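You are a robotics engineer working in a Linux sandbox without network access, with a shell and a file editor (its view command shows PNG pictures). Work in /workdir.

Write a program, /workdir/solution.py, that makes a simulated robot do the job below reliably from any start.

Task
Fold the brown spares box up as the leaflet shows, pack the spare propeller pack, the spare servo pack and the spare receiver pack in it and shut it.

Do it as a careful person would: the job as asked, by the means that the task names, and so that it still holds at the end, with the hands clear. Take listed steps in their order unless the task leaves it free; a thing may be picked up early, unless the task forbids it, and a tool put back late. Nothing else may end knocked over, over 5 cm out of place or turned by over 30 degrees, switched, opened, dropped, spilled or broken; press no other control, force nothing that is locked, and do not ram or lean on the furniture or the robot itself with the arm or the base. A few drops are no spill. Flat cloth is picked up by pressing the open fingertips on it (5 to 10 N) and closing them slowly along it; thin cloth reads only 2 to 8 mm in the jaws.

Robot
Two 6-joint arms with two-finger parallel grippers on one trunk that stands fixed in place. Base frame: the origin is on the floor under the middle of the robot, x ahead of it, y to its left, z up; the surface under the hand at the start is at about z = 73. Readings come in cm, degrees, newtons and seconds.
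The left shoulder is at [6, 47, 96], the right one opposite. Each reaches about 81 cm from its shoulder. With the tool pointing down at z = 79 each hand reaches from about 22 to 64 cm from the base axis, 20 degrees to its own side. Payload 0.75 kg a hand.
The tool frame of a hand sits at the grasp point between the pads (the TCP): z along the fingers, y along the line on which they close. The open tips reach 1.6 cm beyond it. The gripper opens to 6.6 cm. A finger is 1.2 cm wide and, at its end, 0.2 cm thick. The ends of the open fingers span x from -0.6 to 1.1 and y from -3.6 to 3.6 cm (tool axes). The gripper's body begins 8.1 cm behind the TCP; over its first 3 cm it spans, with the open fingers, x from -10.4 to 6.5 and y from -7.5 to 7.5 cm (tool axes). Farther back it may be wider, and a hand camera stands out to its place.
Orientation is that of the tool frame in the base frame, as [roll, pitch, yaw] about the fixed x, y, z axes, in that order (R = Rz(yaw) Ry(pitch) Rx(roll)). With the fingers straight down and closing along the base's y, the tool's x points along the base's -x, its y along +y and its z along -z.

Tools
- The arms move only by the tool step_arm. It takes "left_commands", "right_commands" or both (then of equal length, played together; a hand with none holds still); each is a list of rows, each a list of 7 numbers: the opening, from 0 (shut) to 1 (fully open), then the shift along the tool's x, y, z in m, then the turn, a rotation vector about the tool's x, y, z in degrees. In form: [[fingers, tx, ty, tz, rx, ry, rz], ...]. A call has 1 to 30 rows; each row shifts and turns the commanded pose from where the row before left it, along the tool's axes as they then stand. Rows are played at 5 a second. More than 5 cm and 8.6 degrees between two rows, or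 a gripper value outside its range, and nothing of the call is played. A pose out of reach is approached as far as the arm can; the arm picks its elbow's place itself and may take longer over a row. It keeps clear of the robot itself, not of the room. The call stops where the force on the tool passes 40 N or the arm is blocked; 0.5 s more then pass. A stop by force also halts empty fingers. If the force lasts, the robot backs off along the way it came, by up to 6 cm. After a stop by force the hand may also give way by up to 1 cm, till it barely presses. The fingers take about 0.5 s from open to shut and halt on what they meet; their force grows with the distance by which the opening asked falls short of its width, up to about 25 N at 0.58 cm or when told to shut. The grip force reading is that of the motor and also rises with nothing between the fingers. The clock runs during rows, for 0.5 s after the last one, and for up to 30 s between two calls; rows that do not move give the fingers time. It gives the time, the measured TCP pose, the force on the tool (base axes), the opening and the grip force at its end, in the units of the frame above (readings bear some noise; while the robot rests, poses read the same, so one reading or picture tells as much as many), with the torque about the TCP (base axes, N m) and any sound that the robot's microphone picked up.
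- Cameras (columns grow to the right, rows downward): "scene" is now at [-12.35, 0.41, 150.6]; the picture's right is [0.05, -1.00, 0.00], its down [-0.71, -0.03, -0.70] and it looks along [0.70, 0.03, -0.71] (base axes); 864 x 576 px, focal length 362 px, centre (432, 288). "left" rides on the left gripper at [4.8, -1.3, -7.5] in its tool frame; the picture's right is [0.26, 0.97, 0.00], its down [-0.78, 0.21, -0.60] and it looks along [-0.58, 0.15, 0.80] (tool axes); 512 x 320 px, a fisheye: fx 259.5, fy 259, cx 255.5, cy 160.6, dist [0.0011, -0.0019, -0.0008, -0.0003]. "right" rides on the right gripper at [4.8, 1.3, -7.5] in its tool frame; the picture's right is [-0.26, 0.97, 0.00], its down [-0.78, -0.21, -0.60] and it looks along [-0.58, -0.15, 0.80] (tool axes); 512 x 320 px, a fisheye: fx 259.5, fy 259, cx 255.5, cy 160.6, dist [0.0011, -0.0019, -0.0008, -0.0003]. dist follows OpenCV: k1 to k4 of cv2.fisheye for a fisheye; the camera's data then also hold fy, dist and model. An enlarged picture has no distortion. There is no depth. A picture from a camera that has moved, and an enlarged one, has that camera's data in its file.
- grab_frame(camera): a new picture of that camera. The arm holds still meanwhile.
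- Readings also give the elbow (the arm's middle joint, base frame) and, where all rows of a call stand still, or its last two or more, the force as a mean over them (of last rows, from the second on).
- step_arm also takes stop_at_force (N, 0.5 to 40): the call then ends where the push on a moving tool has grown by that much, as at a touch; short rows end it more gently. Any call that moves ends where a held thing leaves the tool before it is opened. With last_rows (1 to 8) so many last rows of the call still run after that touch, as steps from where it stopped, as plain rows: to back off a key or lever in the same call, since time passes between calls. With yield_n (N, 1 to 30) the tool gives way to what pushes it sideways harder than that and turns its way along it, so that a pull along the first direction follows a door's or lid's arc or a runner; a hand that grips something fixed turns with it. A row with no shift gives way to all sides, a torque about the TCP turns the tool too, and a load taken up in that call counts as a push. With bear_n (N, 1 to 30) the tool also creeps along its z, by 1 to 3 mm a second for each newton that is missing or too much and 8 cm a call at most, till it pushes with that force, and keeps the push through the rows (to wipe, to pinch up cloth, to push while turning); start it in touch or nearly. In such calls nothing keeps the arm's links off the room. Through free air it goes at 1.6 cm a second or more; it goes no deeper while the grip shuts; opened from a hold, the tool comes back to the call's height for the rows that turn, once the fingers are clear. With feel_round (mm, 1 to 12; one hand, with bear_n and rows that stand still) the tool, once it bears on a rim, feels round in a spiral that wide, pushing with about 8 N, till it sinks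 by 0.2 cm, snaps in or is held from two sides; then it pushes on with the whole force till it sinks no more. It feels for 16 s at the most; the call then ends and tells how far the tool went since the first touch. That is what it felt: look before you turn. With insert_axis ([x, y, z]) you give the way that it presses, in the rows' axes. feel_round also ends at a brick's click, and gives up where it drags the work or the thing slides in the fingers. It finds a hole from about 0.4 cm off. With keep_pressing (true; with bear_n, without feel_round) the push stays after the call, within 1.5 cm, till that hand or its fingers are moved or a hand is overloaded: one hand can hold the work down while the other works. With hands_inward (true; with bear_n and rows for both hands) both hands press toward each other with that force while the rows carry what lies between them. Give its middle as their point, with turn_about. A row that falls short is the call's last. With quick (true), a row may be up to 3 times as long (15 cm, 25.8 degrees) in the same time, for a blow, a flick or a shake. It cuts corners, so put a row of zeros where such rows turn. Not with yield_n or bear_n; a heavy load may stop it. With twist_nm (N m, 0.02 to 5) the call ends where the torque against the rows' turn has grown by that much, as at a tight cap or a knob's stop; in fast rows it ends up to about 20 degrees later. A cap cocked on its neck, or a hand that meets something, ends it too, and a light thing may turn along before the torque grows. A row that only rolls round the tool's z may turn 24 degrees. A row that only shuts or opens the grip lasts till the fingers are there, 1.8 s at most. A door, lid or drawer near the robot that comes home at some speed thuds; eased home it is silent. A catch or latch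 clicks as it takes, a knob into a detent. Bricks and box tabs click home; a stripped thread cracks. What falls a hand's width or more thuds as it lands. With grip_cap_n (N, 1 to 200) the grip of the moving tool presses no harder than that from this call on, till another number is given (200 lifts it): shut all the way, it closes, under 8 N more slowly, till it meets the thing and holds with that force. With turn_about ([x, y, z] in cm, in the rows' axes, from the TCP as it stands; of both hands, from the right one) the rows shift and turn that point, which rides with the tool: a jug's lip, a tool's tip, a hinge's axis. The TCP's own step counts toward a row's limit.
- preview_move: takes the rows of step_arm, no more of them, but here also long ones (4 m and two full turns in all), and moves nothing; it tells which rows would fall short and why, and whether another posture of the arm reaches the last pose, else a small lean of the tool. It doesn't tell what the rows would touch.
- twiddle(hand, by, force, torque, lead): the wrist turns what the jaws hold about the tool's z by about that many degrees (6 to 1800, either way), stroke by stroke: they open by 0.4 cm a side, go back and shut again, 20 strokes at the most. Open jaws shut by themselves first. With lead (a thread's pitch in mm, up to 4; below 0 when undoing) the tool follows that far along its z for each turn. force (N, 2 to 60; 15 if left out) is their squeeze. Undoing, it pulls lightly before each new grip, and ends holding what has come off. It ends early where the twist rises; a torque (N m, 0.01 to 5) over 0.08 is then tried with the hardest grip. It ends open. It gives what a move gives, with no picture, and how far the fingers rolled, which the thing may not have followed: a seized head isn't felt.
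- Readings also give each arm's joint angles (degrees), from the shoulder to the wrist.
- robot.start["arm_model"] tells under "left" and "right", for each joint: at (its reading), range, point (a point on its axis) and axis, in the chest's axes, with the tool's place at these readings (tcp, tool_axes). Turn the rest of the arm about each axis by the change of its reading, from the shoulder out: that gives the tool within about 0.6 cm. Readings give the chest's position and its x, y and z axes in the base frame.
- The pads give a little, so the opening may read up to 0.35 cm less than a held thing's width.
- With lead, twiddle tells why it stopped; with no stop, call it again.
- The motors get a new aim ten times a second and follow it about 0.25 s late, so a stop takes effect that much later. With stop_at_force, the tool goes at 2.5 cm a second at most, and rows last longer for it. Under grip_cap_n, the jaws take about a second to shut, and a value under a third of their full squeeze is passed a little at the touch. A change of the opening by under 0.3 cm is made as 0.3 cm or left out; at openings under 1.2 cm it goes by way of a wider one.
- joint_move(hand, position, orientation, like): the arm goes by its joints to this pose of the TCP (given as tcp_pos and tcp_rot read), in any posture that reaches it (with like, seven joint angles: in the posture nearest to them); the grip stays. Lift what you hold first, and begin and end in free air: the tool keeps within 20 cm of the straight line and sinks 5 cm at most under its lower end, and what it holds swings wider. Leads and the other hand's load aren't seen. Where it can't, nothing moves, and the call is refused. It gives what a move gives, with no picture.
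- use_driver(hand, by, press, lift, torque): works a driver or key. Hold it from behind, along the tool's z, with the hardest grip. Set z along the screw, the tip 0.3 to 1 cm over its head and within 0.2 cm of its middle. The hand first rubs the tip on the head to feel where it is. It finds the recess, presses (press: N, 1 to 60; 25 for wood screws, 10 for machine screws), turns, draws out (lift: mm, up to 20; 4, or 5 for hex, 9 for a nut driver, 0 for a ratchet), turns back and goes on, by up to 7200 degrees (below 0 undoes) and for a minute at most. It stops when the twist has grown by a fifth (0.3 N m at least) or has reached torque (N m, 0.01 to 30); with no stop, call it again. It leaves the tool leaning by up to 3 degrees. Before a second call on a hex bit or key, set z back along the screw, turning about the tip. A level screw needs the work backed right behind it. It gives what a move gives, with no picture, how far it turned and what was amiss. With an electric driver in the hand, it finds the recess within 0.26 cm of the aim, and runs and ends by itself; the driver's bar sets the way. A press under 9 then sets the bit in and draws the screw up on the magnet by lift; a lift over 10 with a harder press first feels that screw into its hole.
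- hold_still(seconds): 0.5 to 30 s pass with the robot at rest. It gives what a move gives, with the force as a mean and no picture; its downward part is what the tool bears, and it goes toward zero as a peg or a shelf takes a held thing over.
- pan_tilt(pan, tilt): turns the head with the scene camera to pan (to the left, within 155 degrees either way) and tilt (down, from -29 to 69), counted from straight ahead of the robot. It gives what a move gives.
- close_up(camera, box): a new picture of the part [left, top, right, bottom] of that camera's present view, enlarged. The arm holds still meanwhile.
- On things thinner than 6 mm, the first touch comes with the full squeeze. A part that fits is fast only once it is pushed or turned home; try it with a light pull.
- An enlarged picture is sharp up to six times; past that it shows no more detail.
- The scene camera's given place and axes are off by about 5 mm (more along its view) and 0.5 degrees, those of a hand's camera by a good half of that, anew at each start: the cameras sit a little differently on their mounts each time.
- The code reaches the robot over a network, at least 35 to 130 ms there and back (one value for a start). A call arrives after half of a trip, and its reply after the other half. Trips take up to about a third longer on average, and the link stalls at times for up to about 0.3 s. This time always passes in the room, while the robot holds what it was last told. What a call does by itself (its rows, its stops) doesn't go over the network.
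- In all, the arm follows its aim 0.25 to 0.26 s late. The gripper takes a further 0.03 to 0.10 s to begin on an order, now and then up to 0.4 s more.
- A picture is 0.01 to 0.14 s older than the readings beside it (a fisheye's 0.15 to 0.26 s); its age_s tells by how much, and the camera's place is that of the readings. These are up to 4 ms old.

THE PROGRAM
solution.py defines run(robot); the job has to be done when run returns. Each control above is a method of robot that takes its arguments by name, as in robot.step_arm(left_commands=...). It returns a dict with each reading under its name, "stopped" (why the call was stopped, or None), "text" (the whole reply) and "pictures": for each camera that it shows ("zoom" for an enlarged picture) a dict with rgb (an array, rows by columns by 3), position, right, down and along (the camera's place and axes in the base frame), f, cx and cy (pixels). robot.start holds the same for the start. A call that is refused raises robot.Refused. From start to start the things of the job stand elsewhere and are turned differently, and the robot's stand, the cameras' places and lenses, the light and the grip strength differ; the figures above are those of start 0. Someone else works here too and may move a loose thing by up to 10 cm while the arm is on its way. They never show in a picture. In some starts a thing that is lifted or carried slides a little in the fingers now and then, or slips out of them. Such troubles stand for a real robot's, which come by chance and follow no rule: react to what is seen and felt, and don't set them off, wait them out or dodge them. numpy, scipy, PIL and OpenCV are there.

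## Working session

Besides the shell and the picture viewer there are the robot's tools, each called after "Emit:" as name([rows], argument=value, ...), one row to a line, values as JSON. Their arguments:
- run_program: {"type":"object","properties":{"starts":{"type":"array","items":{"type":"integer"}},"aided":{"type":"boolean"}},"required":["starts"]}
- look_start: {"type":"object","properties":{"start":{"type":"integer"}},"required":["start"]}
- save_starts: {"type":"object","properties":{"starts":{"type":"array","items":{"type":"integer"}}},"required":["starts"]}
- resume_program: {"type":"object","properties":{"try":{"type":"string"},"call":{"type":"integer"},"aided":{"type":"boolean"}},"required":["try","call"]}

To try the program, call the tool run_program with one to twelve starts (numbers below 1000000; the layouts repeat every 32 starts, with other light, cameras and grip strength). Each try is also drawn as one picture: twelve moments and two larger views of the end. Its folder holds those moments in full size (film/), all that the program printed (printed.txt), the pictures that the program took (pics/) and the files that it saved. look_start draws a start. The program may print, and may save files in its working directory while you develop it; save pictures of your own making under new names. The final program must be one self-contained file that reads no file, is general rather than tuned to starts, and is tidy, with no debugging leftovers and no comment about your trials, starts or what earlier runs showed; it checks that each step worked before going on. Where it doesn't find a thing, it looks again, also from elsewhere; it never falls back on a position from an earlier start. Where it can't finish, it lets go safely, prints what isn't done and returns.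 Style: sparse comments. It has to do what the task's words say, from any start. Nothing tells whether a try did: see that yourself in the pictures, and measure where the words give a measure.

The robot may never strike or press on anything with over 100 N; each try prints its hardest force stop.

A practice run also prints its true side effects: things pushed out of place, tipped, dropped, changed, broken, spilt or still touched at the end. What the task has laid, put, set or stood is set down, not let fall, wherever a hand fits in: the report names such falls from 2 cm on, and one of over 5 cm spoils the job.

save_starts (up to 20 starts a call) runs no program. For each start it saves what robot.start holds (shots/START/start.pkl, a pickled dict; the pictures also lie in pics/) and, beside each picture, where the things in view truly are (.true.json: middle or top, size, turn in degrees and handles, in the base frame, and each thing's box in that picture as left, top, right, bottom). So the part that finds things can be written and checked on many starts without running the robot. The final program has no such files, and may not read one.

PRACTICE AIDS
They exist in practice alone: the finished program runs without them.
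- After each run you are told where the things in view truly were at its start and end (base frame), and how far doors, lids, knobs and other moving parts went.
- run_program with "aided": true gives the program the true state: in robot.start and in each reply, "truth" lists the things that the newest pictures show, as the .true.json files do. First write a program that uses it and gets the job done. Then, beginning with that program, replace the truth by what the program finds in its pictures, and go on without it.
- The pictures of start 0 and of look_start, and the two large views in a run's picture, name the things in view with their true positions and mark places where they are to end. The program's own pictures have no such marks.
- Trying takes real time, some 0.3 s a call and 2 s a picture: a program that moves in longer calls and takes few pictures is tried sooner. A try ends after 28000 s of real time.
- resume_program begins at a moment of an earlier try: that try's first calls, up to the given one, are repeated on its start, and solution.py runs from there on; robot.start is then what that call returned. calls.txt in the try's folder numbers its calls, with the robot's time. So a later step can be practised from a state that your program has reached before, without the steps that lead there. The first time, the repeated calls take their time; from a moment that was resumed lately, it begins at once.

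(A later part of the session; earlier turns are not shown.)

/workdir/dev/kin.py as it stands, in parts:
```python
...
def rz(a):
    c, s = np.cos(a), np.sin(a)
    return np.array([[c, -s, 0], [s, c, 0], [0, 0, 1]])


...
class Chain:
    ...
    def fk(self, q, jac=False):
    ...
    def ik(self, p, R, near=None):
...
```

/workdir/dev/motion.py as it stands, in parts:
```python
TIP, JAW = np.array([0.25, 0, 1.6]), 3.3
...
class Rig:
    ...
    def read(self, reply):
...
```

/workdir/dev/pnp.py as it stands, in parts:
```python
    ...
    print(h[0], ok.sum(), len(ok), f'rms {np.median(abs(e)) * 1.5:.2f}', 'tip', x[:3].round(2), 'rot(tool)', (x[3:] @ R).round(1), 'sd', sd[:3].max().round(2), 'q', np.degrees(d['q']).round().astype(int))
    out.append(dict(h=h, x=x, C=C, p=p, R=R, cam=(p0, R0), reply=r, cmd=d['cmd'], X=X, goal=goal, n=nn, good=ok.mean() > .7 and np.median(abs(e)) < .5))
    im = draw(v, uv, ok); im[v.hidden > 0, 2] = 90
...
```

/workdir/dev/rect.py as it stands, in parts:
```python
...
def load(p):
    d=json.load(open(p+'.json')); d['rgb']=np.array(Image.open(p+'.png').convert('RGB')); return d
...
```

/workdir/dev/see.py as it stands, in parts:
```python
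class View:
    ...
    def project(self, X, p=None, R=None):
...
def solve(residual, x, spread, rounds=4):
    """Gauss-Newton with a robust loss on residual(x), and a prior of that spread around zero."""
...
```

```bash
cd /workdir && sed -i "s/X=X, goal=goal/X=X, i=i[ok], box=box, pose=pose, view=(v.f, v.c, v.dist), goal=goal/" dev/pnp.py && python3 dev/pnp.py 057_start1 >/dev/null; python3 dev/pnp.py 057_start2 > /dev/null; cat > dev/ba.py <<'E'
exec(open('/workdir/dev/lib.py').read())
from scipy.optimize import least_squares
import scipy.sparse as sp
np.set_printoptions(suppress=True, linewidth=170)
runs = sys.argv[2:]; mode = sys.argv[1]
def lever(ch, q):
    p, R, J = ch.fk(q, True)
    return J[2] + np.cross(J[3:].T, -12 * R[:, 2])[:, 2]
keys = {}
def key(i):
    n = NAMES[RIM_PANEL[i]]; n = n if isinstance(n, str) else n[0]
    N, X = RIM[i, 2], RIM[i, 0]
    sx = np.sign(X[0])
    k = (n, round(N[0] * sx, 2) + 0., round(N[1], 2) + 0., round(N @ X, 2))
    return keys.setdefault(k, len(keys))
D = []
for r, run in enumerate(runs):
    for d in pickle.load(open(f'runs/{run}/pnp.pkl', 'rb')):
        if not d['good']: continue
        side = 1 if d['h'] == 'left' else -1
        ch = Chain([6, 47 * side, 96])
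        j = np.radians(np.delete(d['reply'][d['h'] + '_joint angles'], 2)) * [-side, 1, 1, -side, 1, -side]
        d.update(ch=ch, q=ch.ik(d['p'], d['R'], j), r=r, g=2 * r + (side < 0), key=np.array([key(i) for i in d['i']]))
        d['lev'] = lever(ch, d['q'])
        v = View.__new__(View); v.f, v.c, v.dist = d['view']; d['v'] = v
        D.append(d)
nk, nr = len(keys), len(runs)
spread = np.r_[[.15] * nk, .3, [1e-4, 2, 2, 2, 2, 1e-4], [1e-4] * 3 + [1, 1, 1e-4], np.tile([.04, .04, .04], nr),
               np.tile([4] * 6 + [.25] * 3 + [.3] * 3 + [float(mode)] * 6, 2 * nr)]
def cam(x, d):
    g = x[nk + 13 + 3 * nr + 18 * d['g']:][:18]
    dq = np.radians(g[:6] + x[nk + 1:nk + 7] * d['lev'] / 30 + x[nk + 7:nk + 13] * np.tanh(d['lev']) + g[12:] * (d['q'] - [0, .3, 1.7, 0, 1, 0]))
    p, R = d['ch'].fk(d['q'] + dq)
    return p + R @ (d['R'].T @ (d['cam'][0] - d['p']) + g[6:9]), R @ Rot.from_rotvec(np.radians(g[9:12])).as_matrix() @ d['R'].T @ d['cam'][1]
def pts(x, d):
    pose = d['pose'] + x[nk + 13 + 3 * d['r']:][:3]
    return (RIM[d['i'], 0] + RIM[d['i'], 2] * x[d['key'], None]) @ rz(np.radians(pose[2])).T + [pose[0], pose[1], 73]
def one(x, d):
    return ((d['v'].project(pts(x, d), *cam(x, d)) - d['goal']) * d['n']).sum(1) + x[nk]
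x, C = solve(lambda x: np.concatenate([one(x, d) for d in D]) / 1.5, np.zeros(len(spread)), spread, 6)
e = np.concatenate([one(x, d) for d in D])
print('px', np.median(abs(e)) * 1.5, 'bias', x[nk].round(2), 'flex', x[nk + 1:nk + 7].round(2), 'lash', x[nk + 7:nk + 13].round(2), 'box', x[nk + 13:][:3 * nr].round(2))
print(x[nk + 13 + 3 * nr:].reshape(-1, 18).round(2))
if float(mode) < .01:
    print([(k, round(x[j], 2)) for k, j in keys.items() if abs(x[j]) > .035])
E = []
for d in D:
    p0, R0 = cam(x, d); tip = d['p'] + d['R'] @ TIP; X = pts(x, d)
    def res(y):
        S = Rot.from_rotvec(np.radians(y[3:])).as_matrix()
        return (((d['v'].project(X, tip + y[:3] + S @ (p0 - tip), S @ R0) - d['goal']) * d['n']).sum(1) + x[nk]) / .5
    y, Cy = solve(res, np.zeros(6), np.array([.3, .3, .3, 1, 1, 1.]))
    E.append([*y, np.median(abs(res(y))) * .75, np.median(abs(one(x, d))) * 1.5])
E = np.array(E)
print('per picture', (np.median(abs(E), 0) * ([1.5] * 6 + [1, 1])).round(2), 'max', abs(E).max(0).round(2))
E
python3 dev/ba.py 0.0001 057_start1 057_start2; python3 dev/ba.py 2 057_start1 057_start2
```

```text
px 0.3263109106764189 bias 0.01 flex [ 0.    0.14 -0.15 -0.9   0.24  0.  ] lash [ 0.   -0.    0.    0.03 -0.01  0.  ] box [-0.16  0.03  0.01  0.23  0.13  0.17]
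[[-1.07  0.51 -0.41  3.22  0.53  0.19 -0.07 -0.   -0.07 -0.05 -0.16  0.02 -0.   -0.    0.    0.   -0.   -0.  ]
 [ 0.45  0.35 -0.52 -0.81  0.96  2.61  0.19  0.21  0.18 -0.22 -0.02 -0.01 -0.   -0.    0.    0.   -0.   -0.  ]
 [-0.12  0.27 -0.04  1.47  0.03  0.    0.11 -0.04 -0.19  0.03  0.1   0.01  0.    0.   -0.   -0.    0.    0.  ]
 [ 0.05  0.15  0.18  1.26 -2.16  5.9   0.17 -0.2   0.16 -0.06 -0.04  0.09  0.    0.   -0.   -0.    0.    0.  ]]
[(('lid', np.float64(1.0), np.float64(0.0), np.float64(8.21)), np.float64(0.07)), (('back ear', np.float64(0.88), np.float64(0.47), np.float64(17.4)), np.float64(-0.04)), (('back ear', np.float64(0.0), np.float64(1.0), np.float64(14.15)), np.float64(-0.04)), (('wing', np.float64(0.59), np.float64(-0.81), np.float64(-6.49)), np.float64(0.12)), (('wing', np.float64(0.76), np.float64(-0.65), np.float64(-2.38)), np.float64(0.14)), (('wing', np.float64(0.87), np.float64(-0.49), np.float64(1.28)), np.float64(0.09)), (('front ear', np.float64(0.89), np.float64(-0.46), np.float64(17.45)), np.float64(0.2)), (('front ear', np.float64(0.0), np.float64(-1.0), np.float64(14.65)), np.float64(0.34)), (('inner', np.float64(0.0), np.float64(-1.0), np.float64(19.15)), np.float64(0.36)), (('inner', np.float64(0.0), np.float64(-1.0), np.float64(18.85)), np.float64(0.36)), (('flap', np.float64(0.0), np.float64(1.0), np.float64(34.95)), np.float64(-0.09)), (('wing', np.float64(0.19), np.float64(-0.98), np.float64(-12.71)), np.float64(0.12)), (('back', np.float64(0.0), np.float64(1.0), np.float64(13.88)), np.float64(-0.07)), (('lid', np.float64(0.0), np.float64(1.0), np.float64(31.17)), np.float64(-0.12)), (('side', np.float64(0.0), np.float64(1.0), np.float64(8.82)), np.float64(-0.09)), (('front', np.float64(0.0), np.float64(-1.0), np.float64(13.85)), np.float64(0.24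)), (('top', np.float64(1.0), np.float64(0.0), np.float64(8.5)), np.float64(-0.08)), (('side', np.float64(0.0), np.float64(-1.0), np.float64(8.82)), np.float64(0.13)), (('front ear', np.float64(-1.0), np.float64(0.0), np.float64(-8.9)), np.float64(-0.04))]
per picture [0.07 0.07 0.05 0.12 0.17 0.06 0.13 0.32] max [0.15 0.19 0.3  0.44 0.57 0.56 0.26 1.35]
px 0.26901674386177477 bias -0.05 flex [ 0.   -0.01  0.25  0.08  0.07  0.  ] lash [ 0.   -0.    0.   -0.01  0.01  0.  ] box [-0.03  0.07 -0.02  0.14  0.02  0.14]
[[-1.52  0.99 -0.45  3.3   0.33  0.23 -0.08  0.04 -0.28  0.02 -0.17  0.01 -0.61 -1.03 -0.47  0.23 -0.14 -0.06]
 [ 0.66  0.68 -0.59 -0.82  1.    2.57  0.19  0.21  0.03 -0.22  0.   -0.01 -0.39 -0.5  -0.14  0.03 -0.02 -0.01]
 [-0.53  0.22  0.2   1.47 -0.05 -0.17  0.08 -0.05 -0.14  0.01  0.13  0.01 -0.25 -0.57 -0.31 -0.01 -0.16  0.02]
 [-0.15 -0.42  1.03  1.18 -2.3   5.94  0.16 -0.24  0.25 -0.1  -0.07  0.07  0.24 -0.22 -0.37 -0.08 -0.14  0.02]]
per picture [0.05 0.05 0.04 0.11 0.17 0.09 0.13 0.26] max [0.14 0.19 0.28 0.47 0.53 0.44 0.25 1.15]
```

```bash
cd /workdir; ls; ls dev runs | head -120
```

```text
__pycache__
bak
dev
pics
runs
shots
solution.py
start0
dev:
ba.py
back.py
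blank.py
body.py
cal.py
dbg.py
dry.py
exp1.py
exp2.py
exp3.py
exp4.py
exp5.py
fitcal.py
fitk.py
geo.py
kin.py
last.sh
lib.py
mk.sh
mont.py
motion.py
off.py
pack.py
plot.py
plotcal.py
pnp.py
r.py
rect.py
rect2.py
scan.py
see.py
tops.py
tray.py
warm.py

runs:
003_start0
004_start0
005_start0
006_start0
007_start0
008_start2
009_start2
010_start1
011_start1
012_start1
013_start1
014_start1
015_start1
016_start1
017_start1
018_start1
019_start1
020_start1
021_start1
022_start1
023_start1
024_start1
025_start1
026_start1
027_start1
028_start1
029_start1
030_start1
031_start1
032_start1
033_start1
034_start1
035_start1
036_start1
037_start1
038_start1
039_start1
040_start1
041_start1
042_start1
043_start1
044_start1
045_start1
046_start1
047_start1
048_start1
049_start1
050_start1
051_start1
052_start1
053_start1
054_start1
055_start1
056_start1
057_start1
057_start2
```

```bash
cd /workdir; for f in mk.sh kin.py motion.py body.py blank.py dbg.py; do echo "#### $f"; cat dev/$f; done
```

```text
#### mk.sh
#!/bin/bash
cd /workdir; cat dev/kin.py dev/motion.py dev/body.py dev/blank.py dev/dbg.py "$@" > solution.py; python3 -m py_compile solution.py
#### kin.py
import re

import cv2
import numpy as np
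from scipy.spatial.transform import Rotation as Rot

UPPER, FORE, HAND, BEND = 30.585, 30.0, 19.97, np.radians(11.23)
TOOL = np.array([[0, 0, 1.], [0, 1, 0], [-1, 0, 0]])
LIMITS = np.radians([[-175, 175], [-104, 70], [2, 178], [-175, 175], [-105, 126], [-175, 175]])


def rx(a):
    c, s = np.cos(a), np.sin(a)
    return np.array([[1, 0, 0], [0, c, -s], [0, s, c]])


def ry(a):
    c, s = np.cos(a), np.sin(a)
    return np.array([[c, 0, s], [0, 1, 0], [-s, 0, c]])


def rz(a):
    c, s = np.cos(a), np.sin(a)
    return np.array([[c, -s, 0], [s, c, 0], [0, 0, 1]])


def wrap(a):
    return (a + np.pi) % (2 * np.pi) - np.pi


class Chain:
    def __init__(self, shoulder):
        self.s = np.array(shoulder, float)

    def fk(self, q, jac=False):
        A = rz(q[0])
        elbow = self.s + A @ ry(q[1] + BEND) @ [0, 0, UPPER]
        B = A @ ry(q[1] + q[2] - np.pi / 2)
        wrist = elbow + B[:, 0] * FORE
        C = B @ rx(q[3])
        D = C @ ry(q[4])
        p = wrist + D[:, 0] * HAND
        R = D @ rx(q[5]) @ TOOL
        if not jac:
            return p, R
        axes = np.array([[0, 0, 1], A[:, 1], A[:, 1], B[:, 0], C[:, 1], D[:, 0]])
        pts = np.array([self.s, self.s, elbow, wrist, wrist, wrist])
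        return p, R, np.vstack([np.cross(axes, p - pts).T, axes.T])

    def ik(self, p, R, near=None):
        w = p - R[:, 2] * HAND - self.s
        d = np.linalg.norm(w)
        if d > UPPER + FORE - 0.02:
            return None
        q0 = np.arctan2(w[1], w[0])
        up = np.arctan2(w[2], np.hypot(w[0], w[1]))
        a = np.arccos((UPPER ** 2 + d * d - FORE ** 2) / (2 * UPPER * d))
        b = np.arccos((FORE ** 2 + d * d - UPPER ** 2) / (2 * FORE * d))
        q1 = np.pi / 2 - up - a - BEND
        q2 = b - up - q1 + np.pi / 2
        M = (rz(q0) @ ry(b - up)).T @ R @ TOOL.T
        q4 = np.arccos(np.clip(M[0, 0], -1, 1))
        q3, q5 = np.arctan2(M[1, 0], -M[2, 0]), np.arctan2(M[0, 1], M[0, 2])
        q = np.array([q0, q1, q2, q3, q4, q5])
        if near is not None:
            f = np.array([q0, q1, q2, wrap(q3 + np.pi), -q4, wrap(q5 + np.pi)])
            if np.abs(f - near).sum() < np.abs(q - near).sum():
                return f
        return q
#### motion.py


TIP, JAW = np.array([0.25, 0, 1.6]), 3.3
STIFF = np.array([72, 225, 240, 58, 85, 20])
UP = np.array([0, 0, 1.])


def unit(v):
    v = np.asarray(v, float)
    return v / np.linalg.norm(v)


def tool(along, across):
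    z = unit(along)
    y = unit(np.asarray(across, float) - z * (z @ across))
    return np.c_[np.cross(y, z), y, z]


def turn_between(A, B):
    return Rot.from_matrix(A.T @ B).as_rotvec()


class Stuck(Exception):
    pass


class Hand:
    def __init__(self, name, side):
        self.name, self.side = name, side
        self.chain = Chain([6, 47 * side, 96])
        self.cmd = self.tip = self.R = self.q = None
        self.lead, self.force, self.grip = np.zeros(6), np.zeros(3), 1.0
        self.shift, self.twist = np.zeros(3), np.eye(3)

    def joints(self, tip, R):
        Rm = R @ self.twist.T
        return self.chain.ik(tip - self.shift - Rm @ TIP, Rm, self.q)

    def finger(self, which):
        return self.at + self.R[:, 1] * which * self.gap / 2

    def sag(self, q):
        p, R, J = self.chain.fk(q, True)
        lever = J[2] + np.cross(J[3:].T, -12 * R[:, 2])[:, 2]
        return np.radians(lever * [0, 0.025, 0.016, 0.1, 0.06, 0]), lever, R, J

    def resting(self):
        q = self.chain.ik(*self.read, self.q)
        return self.chain.fk(q + self.sag(q)[0])

    def command(self, q, force):
        sag, lever, R, J = self.sag(q)
        band = np.radians([0.27, 0.0140 * abs(lever[1]), 0.34, 0.12, 0.15, 0.12])
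        self.lead = np.clip(self.lead + 4 * (q - self.q), -band, band)
        self.q = q
        Jt = J[:3] + np.cross(J[3:].T, R @ TIP).T
        qc = q + sag + self.lead + Jt.T @ force / 100 / STIFF
        if (qc < LIMITS[:, 0]).any() or (qc > LIMITS[:, 1]).any():
            raise Stuck(f'the {self.name} arm is at the end of a joint {np.degrees(qc).round()}')
        return self.chain.fk(qc)

    def rows(self, path):
        out = []
        for w in path:
            tip, R = np.asarray(w.get('tip', self.tip), float), w.get('R', self.R)
            force, grip = np.asarray(w.get('force', self.force), float), w.get('grip', self.grip)
            tip = tip - R[:, 1] * w.get('finger', 0) * JAW * grip
            t0, R0, f0, g0 = self.tip, self.R, self.force, self.grip
            turn = turn_between(R0, R)
            n = max(np.linalg.norm(tip - t0) * 5 / w.get('speed', 10), np.degrees(np.linalg.norm(turn)) / 6.5,
                    np.linalg.norm(force - f0) / 3, w.get('rows', 1))
            n = int(np.ceil(n - 1e-6))
            for k in range(1, n + 1):
                s = k / n
                q = self.joints(t0 + (tip - t0) * s, R0 @ Rot.from_rotvec(turn * s).as_matrix())
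                if q is None:
                    raise Stuck(f'the {self.name} hand cannot reach {np.round(tip)}')
                out.append((g0 + (grip - g0) * s, *self.command(q, f0 + (force - f0) * s)))
            self.tip, self.R, self.force, self.grip = tip, R, force, grip
        return out


def steps(start, poses):
    """Turns absolute poses into rows, and tells for each row which pose it leads to."""
    rows, index = [], []
    p0, R0 = start
    for k, (grip, p, R) in enumerate(poses):
        step, spin = p - p0, turn_between(R0, R)
        m = int(np.ceil(max(np.linalg.norm(step) / 4.8, np.degrees(np.linalg.norm(spin)) / 8.4, 1e-6)))
        for _ in range(m):
            rows.append([float(v) for v in (grip, *(R0.T @ step / m / 100), *np.degrees(spin / m))])
            index.append(k)
            R0 = R0 @ Rot.from_rotvec(spin / m).as_matrix()
        p0 = p
    return rows, index


class Rig:
    def __init__(self, robot):
        self.robot, self.clicks = robot, 0
        self.A, self.B = Hand('left', 1), Hand('right', -1)
        self.read(robot.start)
        for h in (self.A, self.B):
            self.sync(h)

    def read(self, reply):
        self.last = reply
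        self.clicks += reply['text'].count('click')
        for h in (self.A, self.B):
            R = Rot.from_euler('xyz', reply[h.name + '_tcp_rot'], degrees=True).as_matrix()
            h.read = (np.array(reply[h.name + '_tcp_pos'], float), R)
            h.at = h.read[0] + R @ TIP + h.shift
            h.gap = reply[h.name + '_finger_gap']
            h.felt = np.array(reply.get(h.name + '_mean force', reply[h.name + '_wrist_force']), float)

    def sync(self, h):
        h.q = h.chain.ik(*h.read, h.q)
        h.lead, h.force = np.zeros(6), np.zeros(3)
        h.tip, h.R = h.at, h.read[1] @ h.twist
        h.cmd = h.command(h.q, h.force)

    def jump(self, h, tip, R, finger=0):
        tip = tip - R[:, 1] * finger * JAW
        h.q = None
        q = h.joints(np.asarray(tip, float), R)
        if q is None:
            raise Stuck(f'the {h.name} hand cannot reach {np.round(tip)}')
        h.q = q
        h.lead, h.force = np.zeros(6), np.zeros(3)
        h.cmd = h.command(q, h.force)
        h.tip, h.R = np.asarray(tip, float), R
        angles = Rot.from_matrix(h.cmd[1]).as_euler('xyz', degrees=True)
        like = np.insert(np.degrees(q) * [-h.side, 1, 1, -h.side, 1, -h.side], 2, 0)
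        self.read(self.robot.joint_move(hand=h.name, position=h.cmd[0].tolist(), orientation=angles.tolist(), like=like.tolist()))

    def move(self, a=(), b=(), **extra):
        poses = {h: h.rows(path) for h, path in ((self.A, a), (self.B, b)) if len(path) or h.force.any()}
        n = max(map(len, poses.values()))
        for h, p in poses.items():
            p += [p[-1] if p else (h.grip, *h.cmd)] * (n - len(p))
        k = 0
        while k < n:
            size = min(30, n - k)
            while True:
                rows = {h: steps(h.cmd, p[k:k + size]) for h, p in poses.items()}
                count = max(len(r) for r, _ in rows.values())
                if count <= 30:
                    break
                size -= 1
            reply = self.robot.step_arm(**{h.name + '_commands': r + [[r[-1][0]] + [0] * 6] * (count - len(r)) for h, (r, _) in rows.items()}, **extra)
            self.read(reply)
            short = [line for line in reply['text'].splitlines() if 'out of reach' in line]
            if reply['stopped'] and 'left the tool' in reply['stopped']:
                for h in poses:
                    h.cmd = h.resting()
                k += min(size, int(re.search(r'row (\d+)', reply['stopped'])[1])) - 1
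                continue
            if reply['stopped'] or short:
                raise Stuck(reply['stopped'] or short[0])
            k += size
            for h, p in poses.items():
                h.cmd = p[k - 1][1:]

    def go(self, h, path, other=(), **extra):
        self.move(*((path, other) if h is self.A else (other, path)), **extra)
#### body.py


def _block(x0, x1, y0, y1, z0, z1, step=0.8):
    g = [np.linspace(a, b, max(2, int(abs(b - a) / step) + 2)) for a, b in ((x0, x1), (y0, y1), (z0, z1))]
    P = np.stack(np.meshgrid(*g, indexing='ij'), -1)
    keep = np.ones(P.shape[:3], bool)
    keep[1:-1, 1:-1, 1:-1] = False
    return P[keep]


def hand_points(gap, side):
    parts = [_block(-2, 2.3, -7.5, 7.5, -7.3, -10.5), _block(-4.3, -2, -6, 6, -8.5, -11), _block(-4.3, 1.5, -2.5, 2.5, -11, -14),
             _block(-11, -4, -2.4, 2.4, -9.5, -14), _block(3.5, 6.3, -1.3 * side - 1.3, -1.3 * side + 1.3, -6.4, -9), _block(-2.9, 2.9, -2.9, 2.9, -13, -23)]
    fingers = []
    for z in np.linspace(1.6, -7.3, 24):
        x0, x1 = np.interp(-z, [-1.6, 5.2, 6, 7.3], [-0.3, -2.8, -2.5, -1.5]), np.interp(-z, [-1.6, 5.2, 6, 7.3], [0.8, 3.2, 3.0, 1.5])
        y0, y1 = np.interp(-z, [-1.6, 6], [0, 0.3]), np.interp(-z, [-1.6, 4.6, 7.3], [0.2, 2.6, 2.6])
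        b = _block(x0, x1, gap / 2 + y0, gap / 2 + y1, z, z, 0.5)
        fingers += [b, b * [1, -1, 1]]
    return np.vstack(parts), np.vstack(fingers)


def arm_points(h, tip, R, grip):
    body, fingers = hand_points(grip * 6.6, h.side)
    p = np.asarray(tip) - R @ TIP
    q = h.chain.ik(p, R)
    pts = [p + body @ R.T, p + fingers @ R.T]
    if q is not None:
        Bm = rz(q[0]) @ ry(q[1] + q[2] - np.pi / 2)
        pts.append(p - R[:, 2] * HAND + _block(-30, 0, -2.8, 2.8, -2.8, 2.8, 1.5) @ Bm.T)
    return np.vstack(pts), q


def clearance(rig, a=None, b=None):
    from scipy.spatial import cKDTree
    a = a or (rig.A.tip, rig.A.R, rig.A.grip)
    b = b or (rig.B.tip, rig.B.R, rig.B.grip)
    (PA, qa), (PB, qb) = arm_points(rig.A, *a), arm_points(rig.B, *b)
    d = cKDTree(PA).query(PB)[0].min()
    plat = [np.hypot(np.maximum(P[:, 0] - 14.3, 0), np.maximum(P[:, 2] - 91.2, 0)).min() for P in (PA, PB)]
    qs = ['--' if q is None else np.round(np.degrees(q[2:])).astype(int).tolist() for q in (qa, qb)]
    return f'hands {d:.1f} plat {plat[0]:.1f} {plat[1]:.1f} q {qs[0]} {qs[1]}'
#### blank.py


TABLE, CARD = 73.0, 0.3


def _pair(half):
    return [(x, y) for x, y in half] + [(-x, y) for x, y in half[::-1]]


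def _panels():
    """name: (parent, a point of the crease, its axis, outline), in the flat blank's axes: x to the right, y to the lid."""
    X, Y = np.eye(3)[:2]
    p = {'base': (None, None, None, _pair([(8.65, -9.15), (8.65, 9.17)])),
         'front': ('base', (0, -9.15), -X, _pair([(8.8, -13.85), (8.8, -9.15)])),
         'top': ('front', (0, -13.85), -X, _pair([(8.5, -14.53), (8.5, -13.85)])),
         'inner': ('top', (0, -14.53), -X, _pair([(3.15, -18.85), (3.3, -19.15), (6.3, -19.15), (6.45, -18.85), (8.1, -18.85), (8.4, -14.53)])),
         'back': ('base', (0, 9.17), X, _pair([(8.65, 9.17), (8.65, 13.88)])),
         'lid': ('back', (0, 13.88), X, _pair([(8.21, 13.88), (8.21, 31.17)])),
         'flap': ('lid', (0, 31.17), X, _pair([(7.7, 31.17), (6.55, 34.95)]))}
    for s in (1, -1):
        for name, parent, point, axis, outline in (
                ('side', 'base', (8.65, 0), -s * Y, [(8.65, -8.82), (13.4, -8.82), (13.4, 8.82), (8.65, 8.82)]),
                ('front ear', ('side', s), (0, -8.82), -X, [(8.9, -14.65), (12.1, -14.65), (13.15, -12.6), (13.15, -8.82), (8.9, -8.82)]),
                ('back ear', ('side', s), (0, 8.82), X, [(9, 8.82), (13.17, 8.82), (13.17, 12.25), (12.15, 14.15), (9, 14.15)]),
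                ('wing', 'lid', (8.21, 0), -s * Y, [(8.21, 14.5), (9, 14.65), (9.75, 15.2), (10.85, 16.5), (12.1, 18.7), (12.1, 28.9), (8.21, 30.3)])):
            p[name, s] = (parent, (point[0] * s, point[1]), axis, [(x * s, y) for x, y in outline[::s]])
    return p


PANELS = _panels()


def spin(axis, degrees):
    return Rot.from_rotvec(np.asarray(axis, float) / np.linalg.norm(axis) * np.radians(degrees)).as_matrix()


def folded(angles):
    """Each panel's turn and shift in the base panel's axes."""
    out = {'base': (np.eye(3), np.zeros(3))}
    for name, (parent, point, axis, _) in list(PANELS.items())[1:]:
        R, t = out[parent]
        S, c = spin(axis, angles.get(name, 0)), np.array([*point, CARD / 2])
        out[name] = (R @ S, t + R @ (c - S @ c))
    return out
#### dbg.py


SHORT = {'right side': 'rs', 'left side': 'ls', 'right front ear': 'rfe', 'left front ear': 'lfe', 'front wall': 'fw', 'wall top': 'top',
         'inner wall': 'iw', 'right back ear': 'rbe', 'left back ear': 'lbe', 'back wall': 'bw', 'lid': 'lid', 'right lid wing': 'rw',
         'left lid wing': 'lw', 'lid flap': 'flap'}
TRUE, SEEN, DRY = {}, {}, False


def truth(reply):
    t = {x['name']: x for x in reply.get('truth', [])}
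    TRUE.update(t)
    now = {v: round(t['brown spares box ' + k]['now']) for k, v in SHORT.items() if 'brown spares box ' + k in t}
    s = ' '.join(f'{v}={a}' for v, a in now.items() if abs(a - SEEN.get(v, 0)) > 1.5)
    SEEN.update({v: a for v, a in now.items() if abs(a - SEEN.get(v, 0)) > 1.5})
    _ = ' '.join(f"{v}={t['brown spares box ' + k]['now']:.0f}" for k, v in SHORT.items() if 'brown spares box ' + k in t and abs(t['brown spares box ' + k]['now']) > 1.5)
    b = t.get('brown spares box')
    return (f"box {b['centre'][0]},{b['centre'][1]},{b['yaw']:.0f} {'t' + str(b['tilt']) + ' ' if b['tilt'] else ''}" if b else '') + s


def snap(rig, label, centre=(40, 0, 77), half=19):
    c = rig.robot.start['pictures'].get('scene') if rig.robot.start.get('pictures') else None
    if c is None or 'scene' in TRUE:
        if 'scene' not in TRUE:
            TRUE['scene'] = rig.robot.grab_frame(camera='scene')['pictures']['scene']
        c = TRUE['scene']
    v = np.array(centre) - c['position']
    z = v @ c['along']
    u, w, h = c['cx'] + c['f'] * (v @ c['right']) / z, c['cy'] + c['f'] * (v @ c['down']) / z, half * c['f'] / z
    r = rig.robot.close_up(camera='scene', box=[int(u - 1.5 * h), int(w - h), int(u + 1.5 * h), int(w + h)])
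    s = truth(r)
    if label:
        print(label, s)
    return r


def tell(rig, label, clear=True):
    print(label, *(f"{n} err{np.round(h.at - h.tip, 2).tolist()} F{np.round(h.felt, 1).tolist()}" for n, h in (('A', rig.A), ('B', rig.B))),
          [l for l in rig.last['text'].splitlines() if 'sound' in l or 'hear' in l or 'click' in l] or '', clearance(rig) if clear else '')


def true_box():
    b = TRUE['brown spares box']
    R = rz(np.radians(b['yaw']))
    c = np.array([*b['centre'][:2], 73.0])
    return (lambda x, y, z=0: c + R @ [x, y, z]), R


def hsnap(rig, h, label):
    r = rig.robot.grab_frame(camera=h.name)
    s = truth(r)
    if label:
        print(label, s)
    return r


LOG = []
_read = Rig.read


def _logged(self, reply):
    _read(self, reply)
    odd = [l for l in reply['text'].splitlines() if not l.startswith(('time_s', 'left', 'right', 'chest', 'head pan', 'stops so far'))]
    if odd and self.A.cmd is not None:
        print('  >>', *odd)
    if self.A.cmd is not None:
        import pickle
        LOG.append({h.name: dict(cmd=h.cmd, read=h.read, felt=h.felt, moment=reply[h.name + '_moment'], aim=h.tip, force=h.force, q=h.q, lead=h.lead) for h in (self.A, self.B)})
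        pickle.dump(LOG, open('log.pkl', 'wb'))


Rig.read = _logged
```

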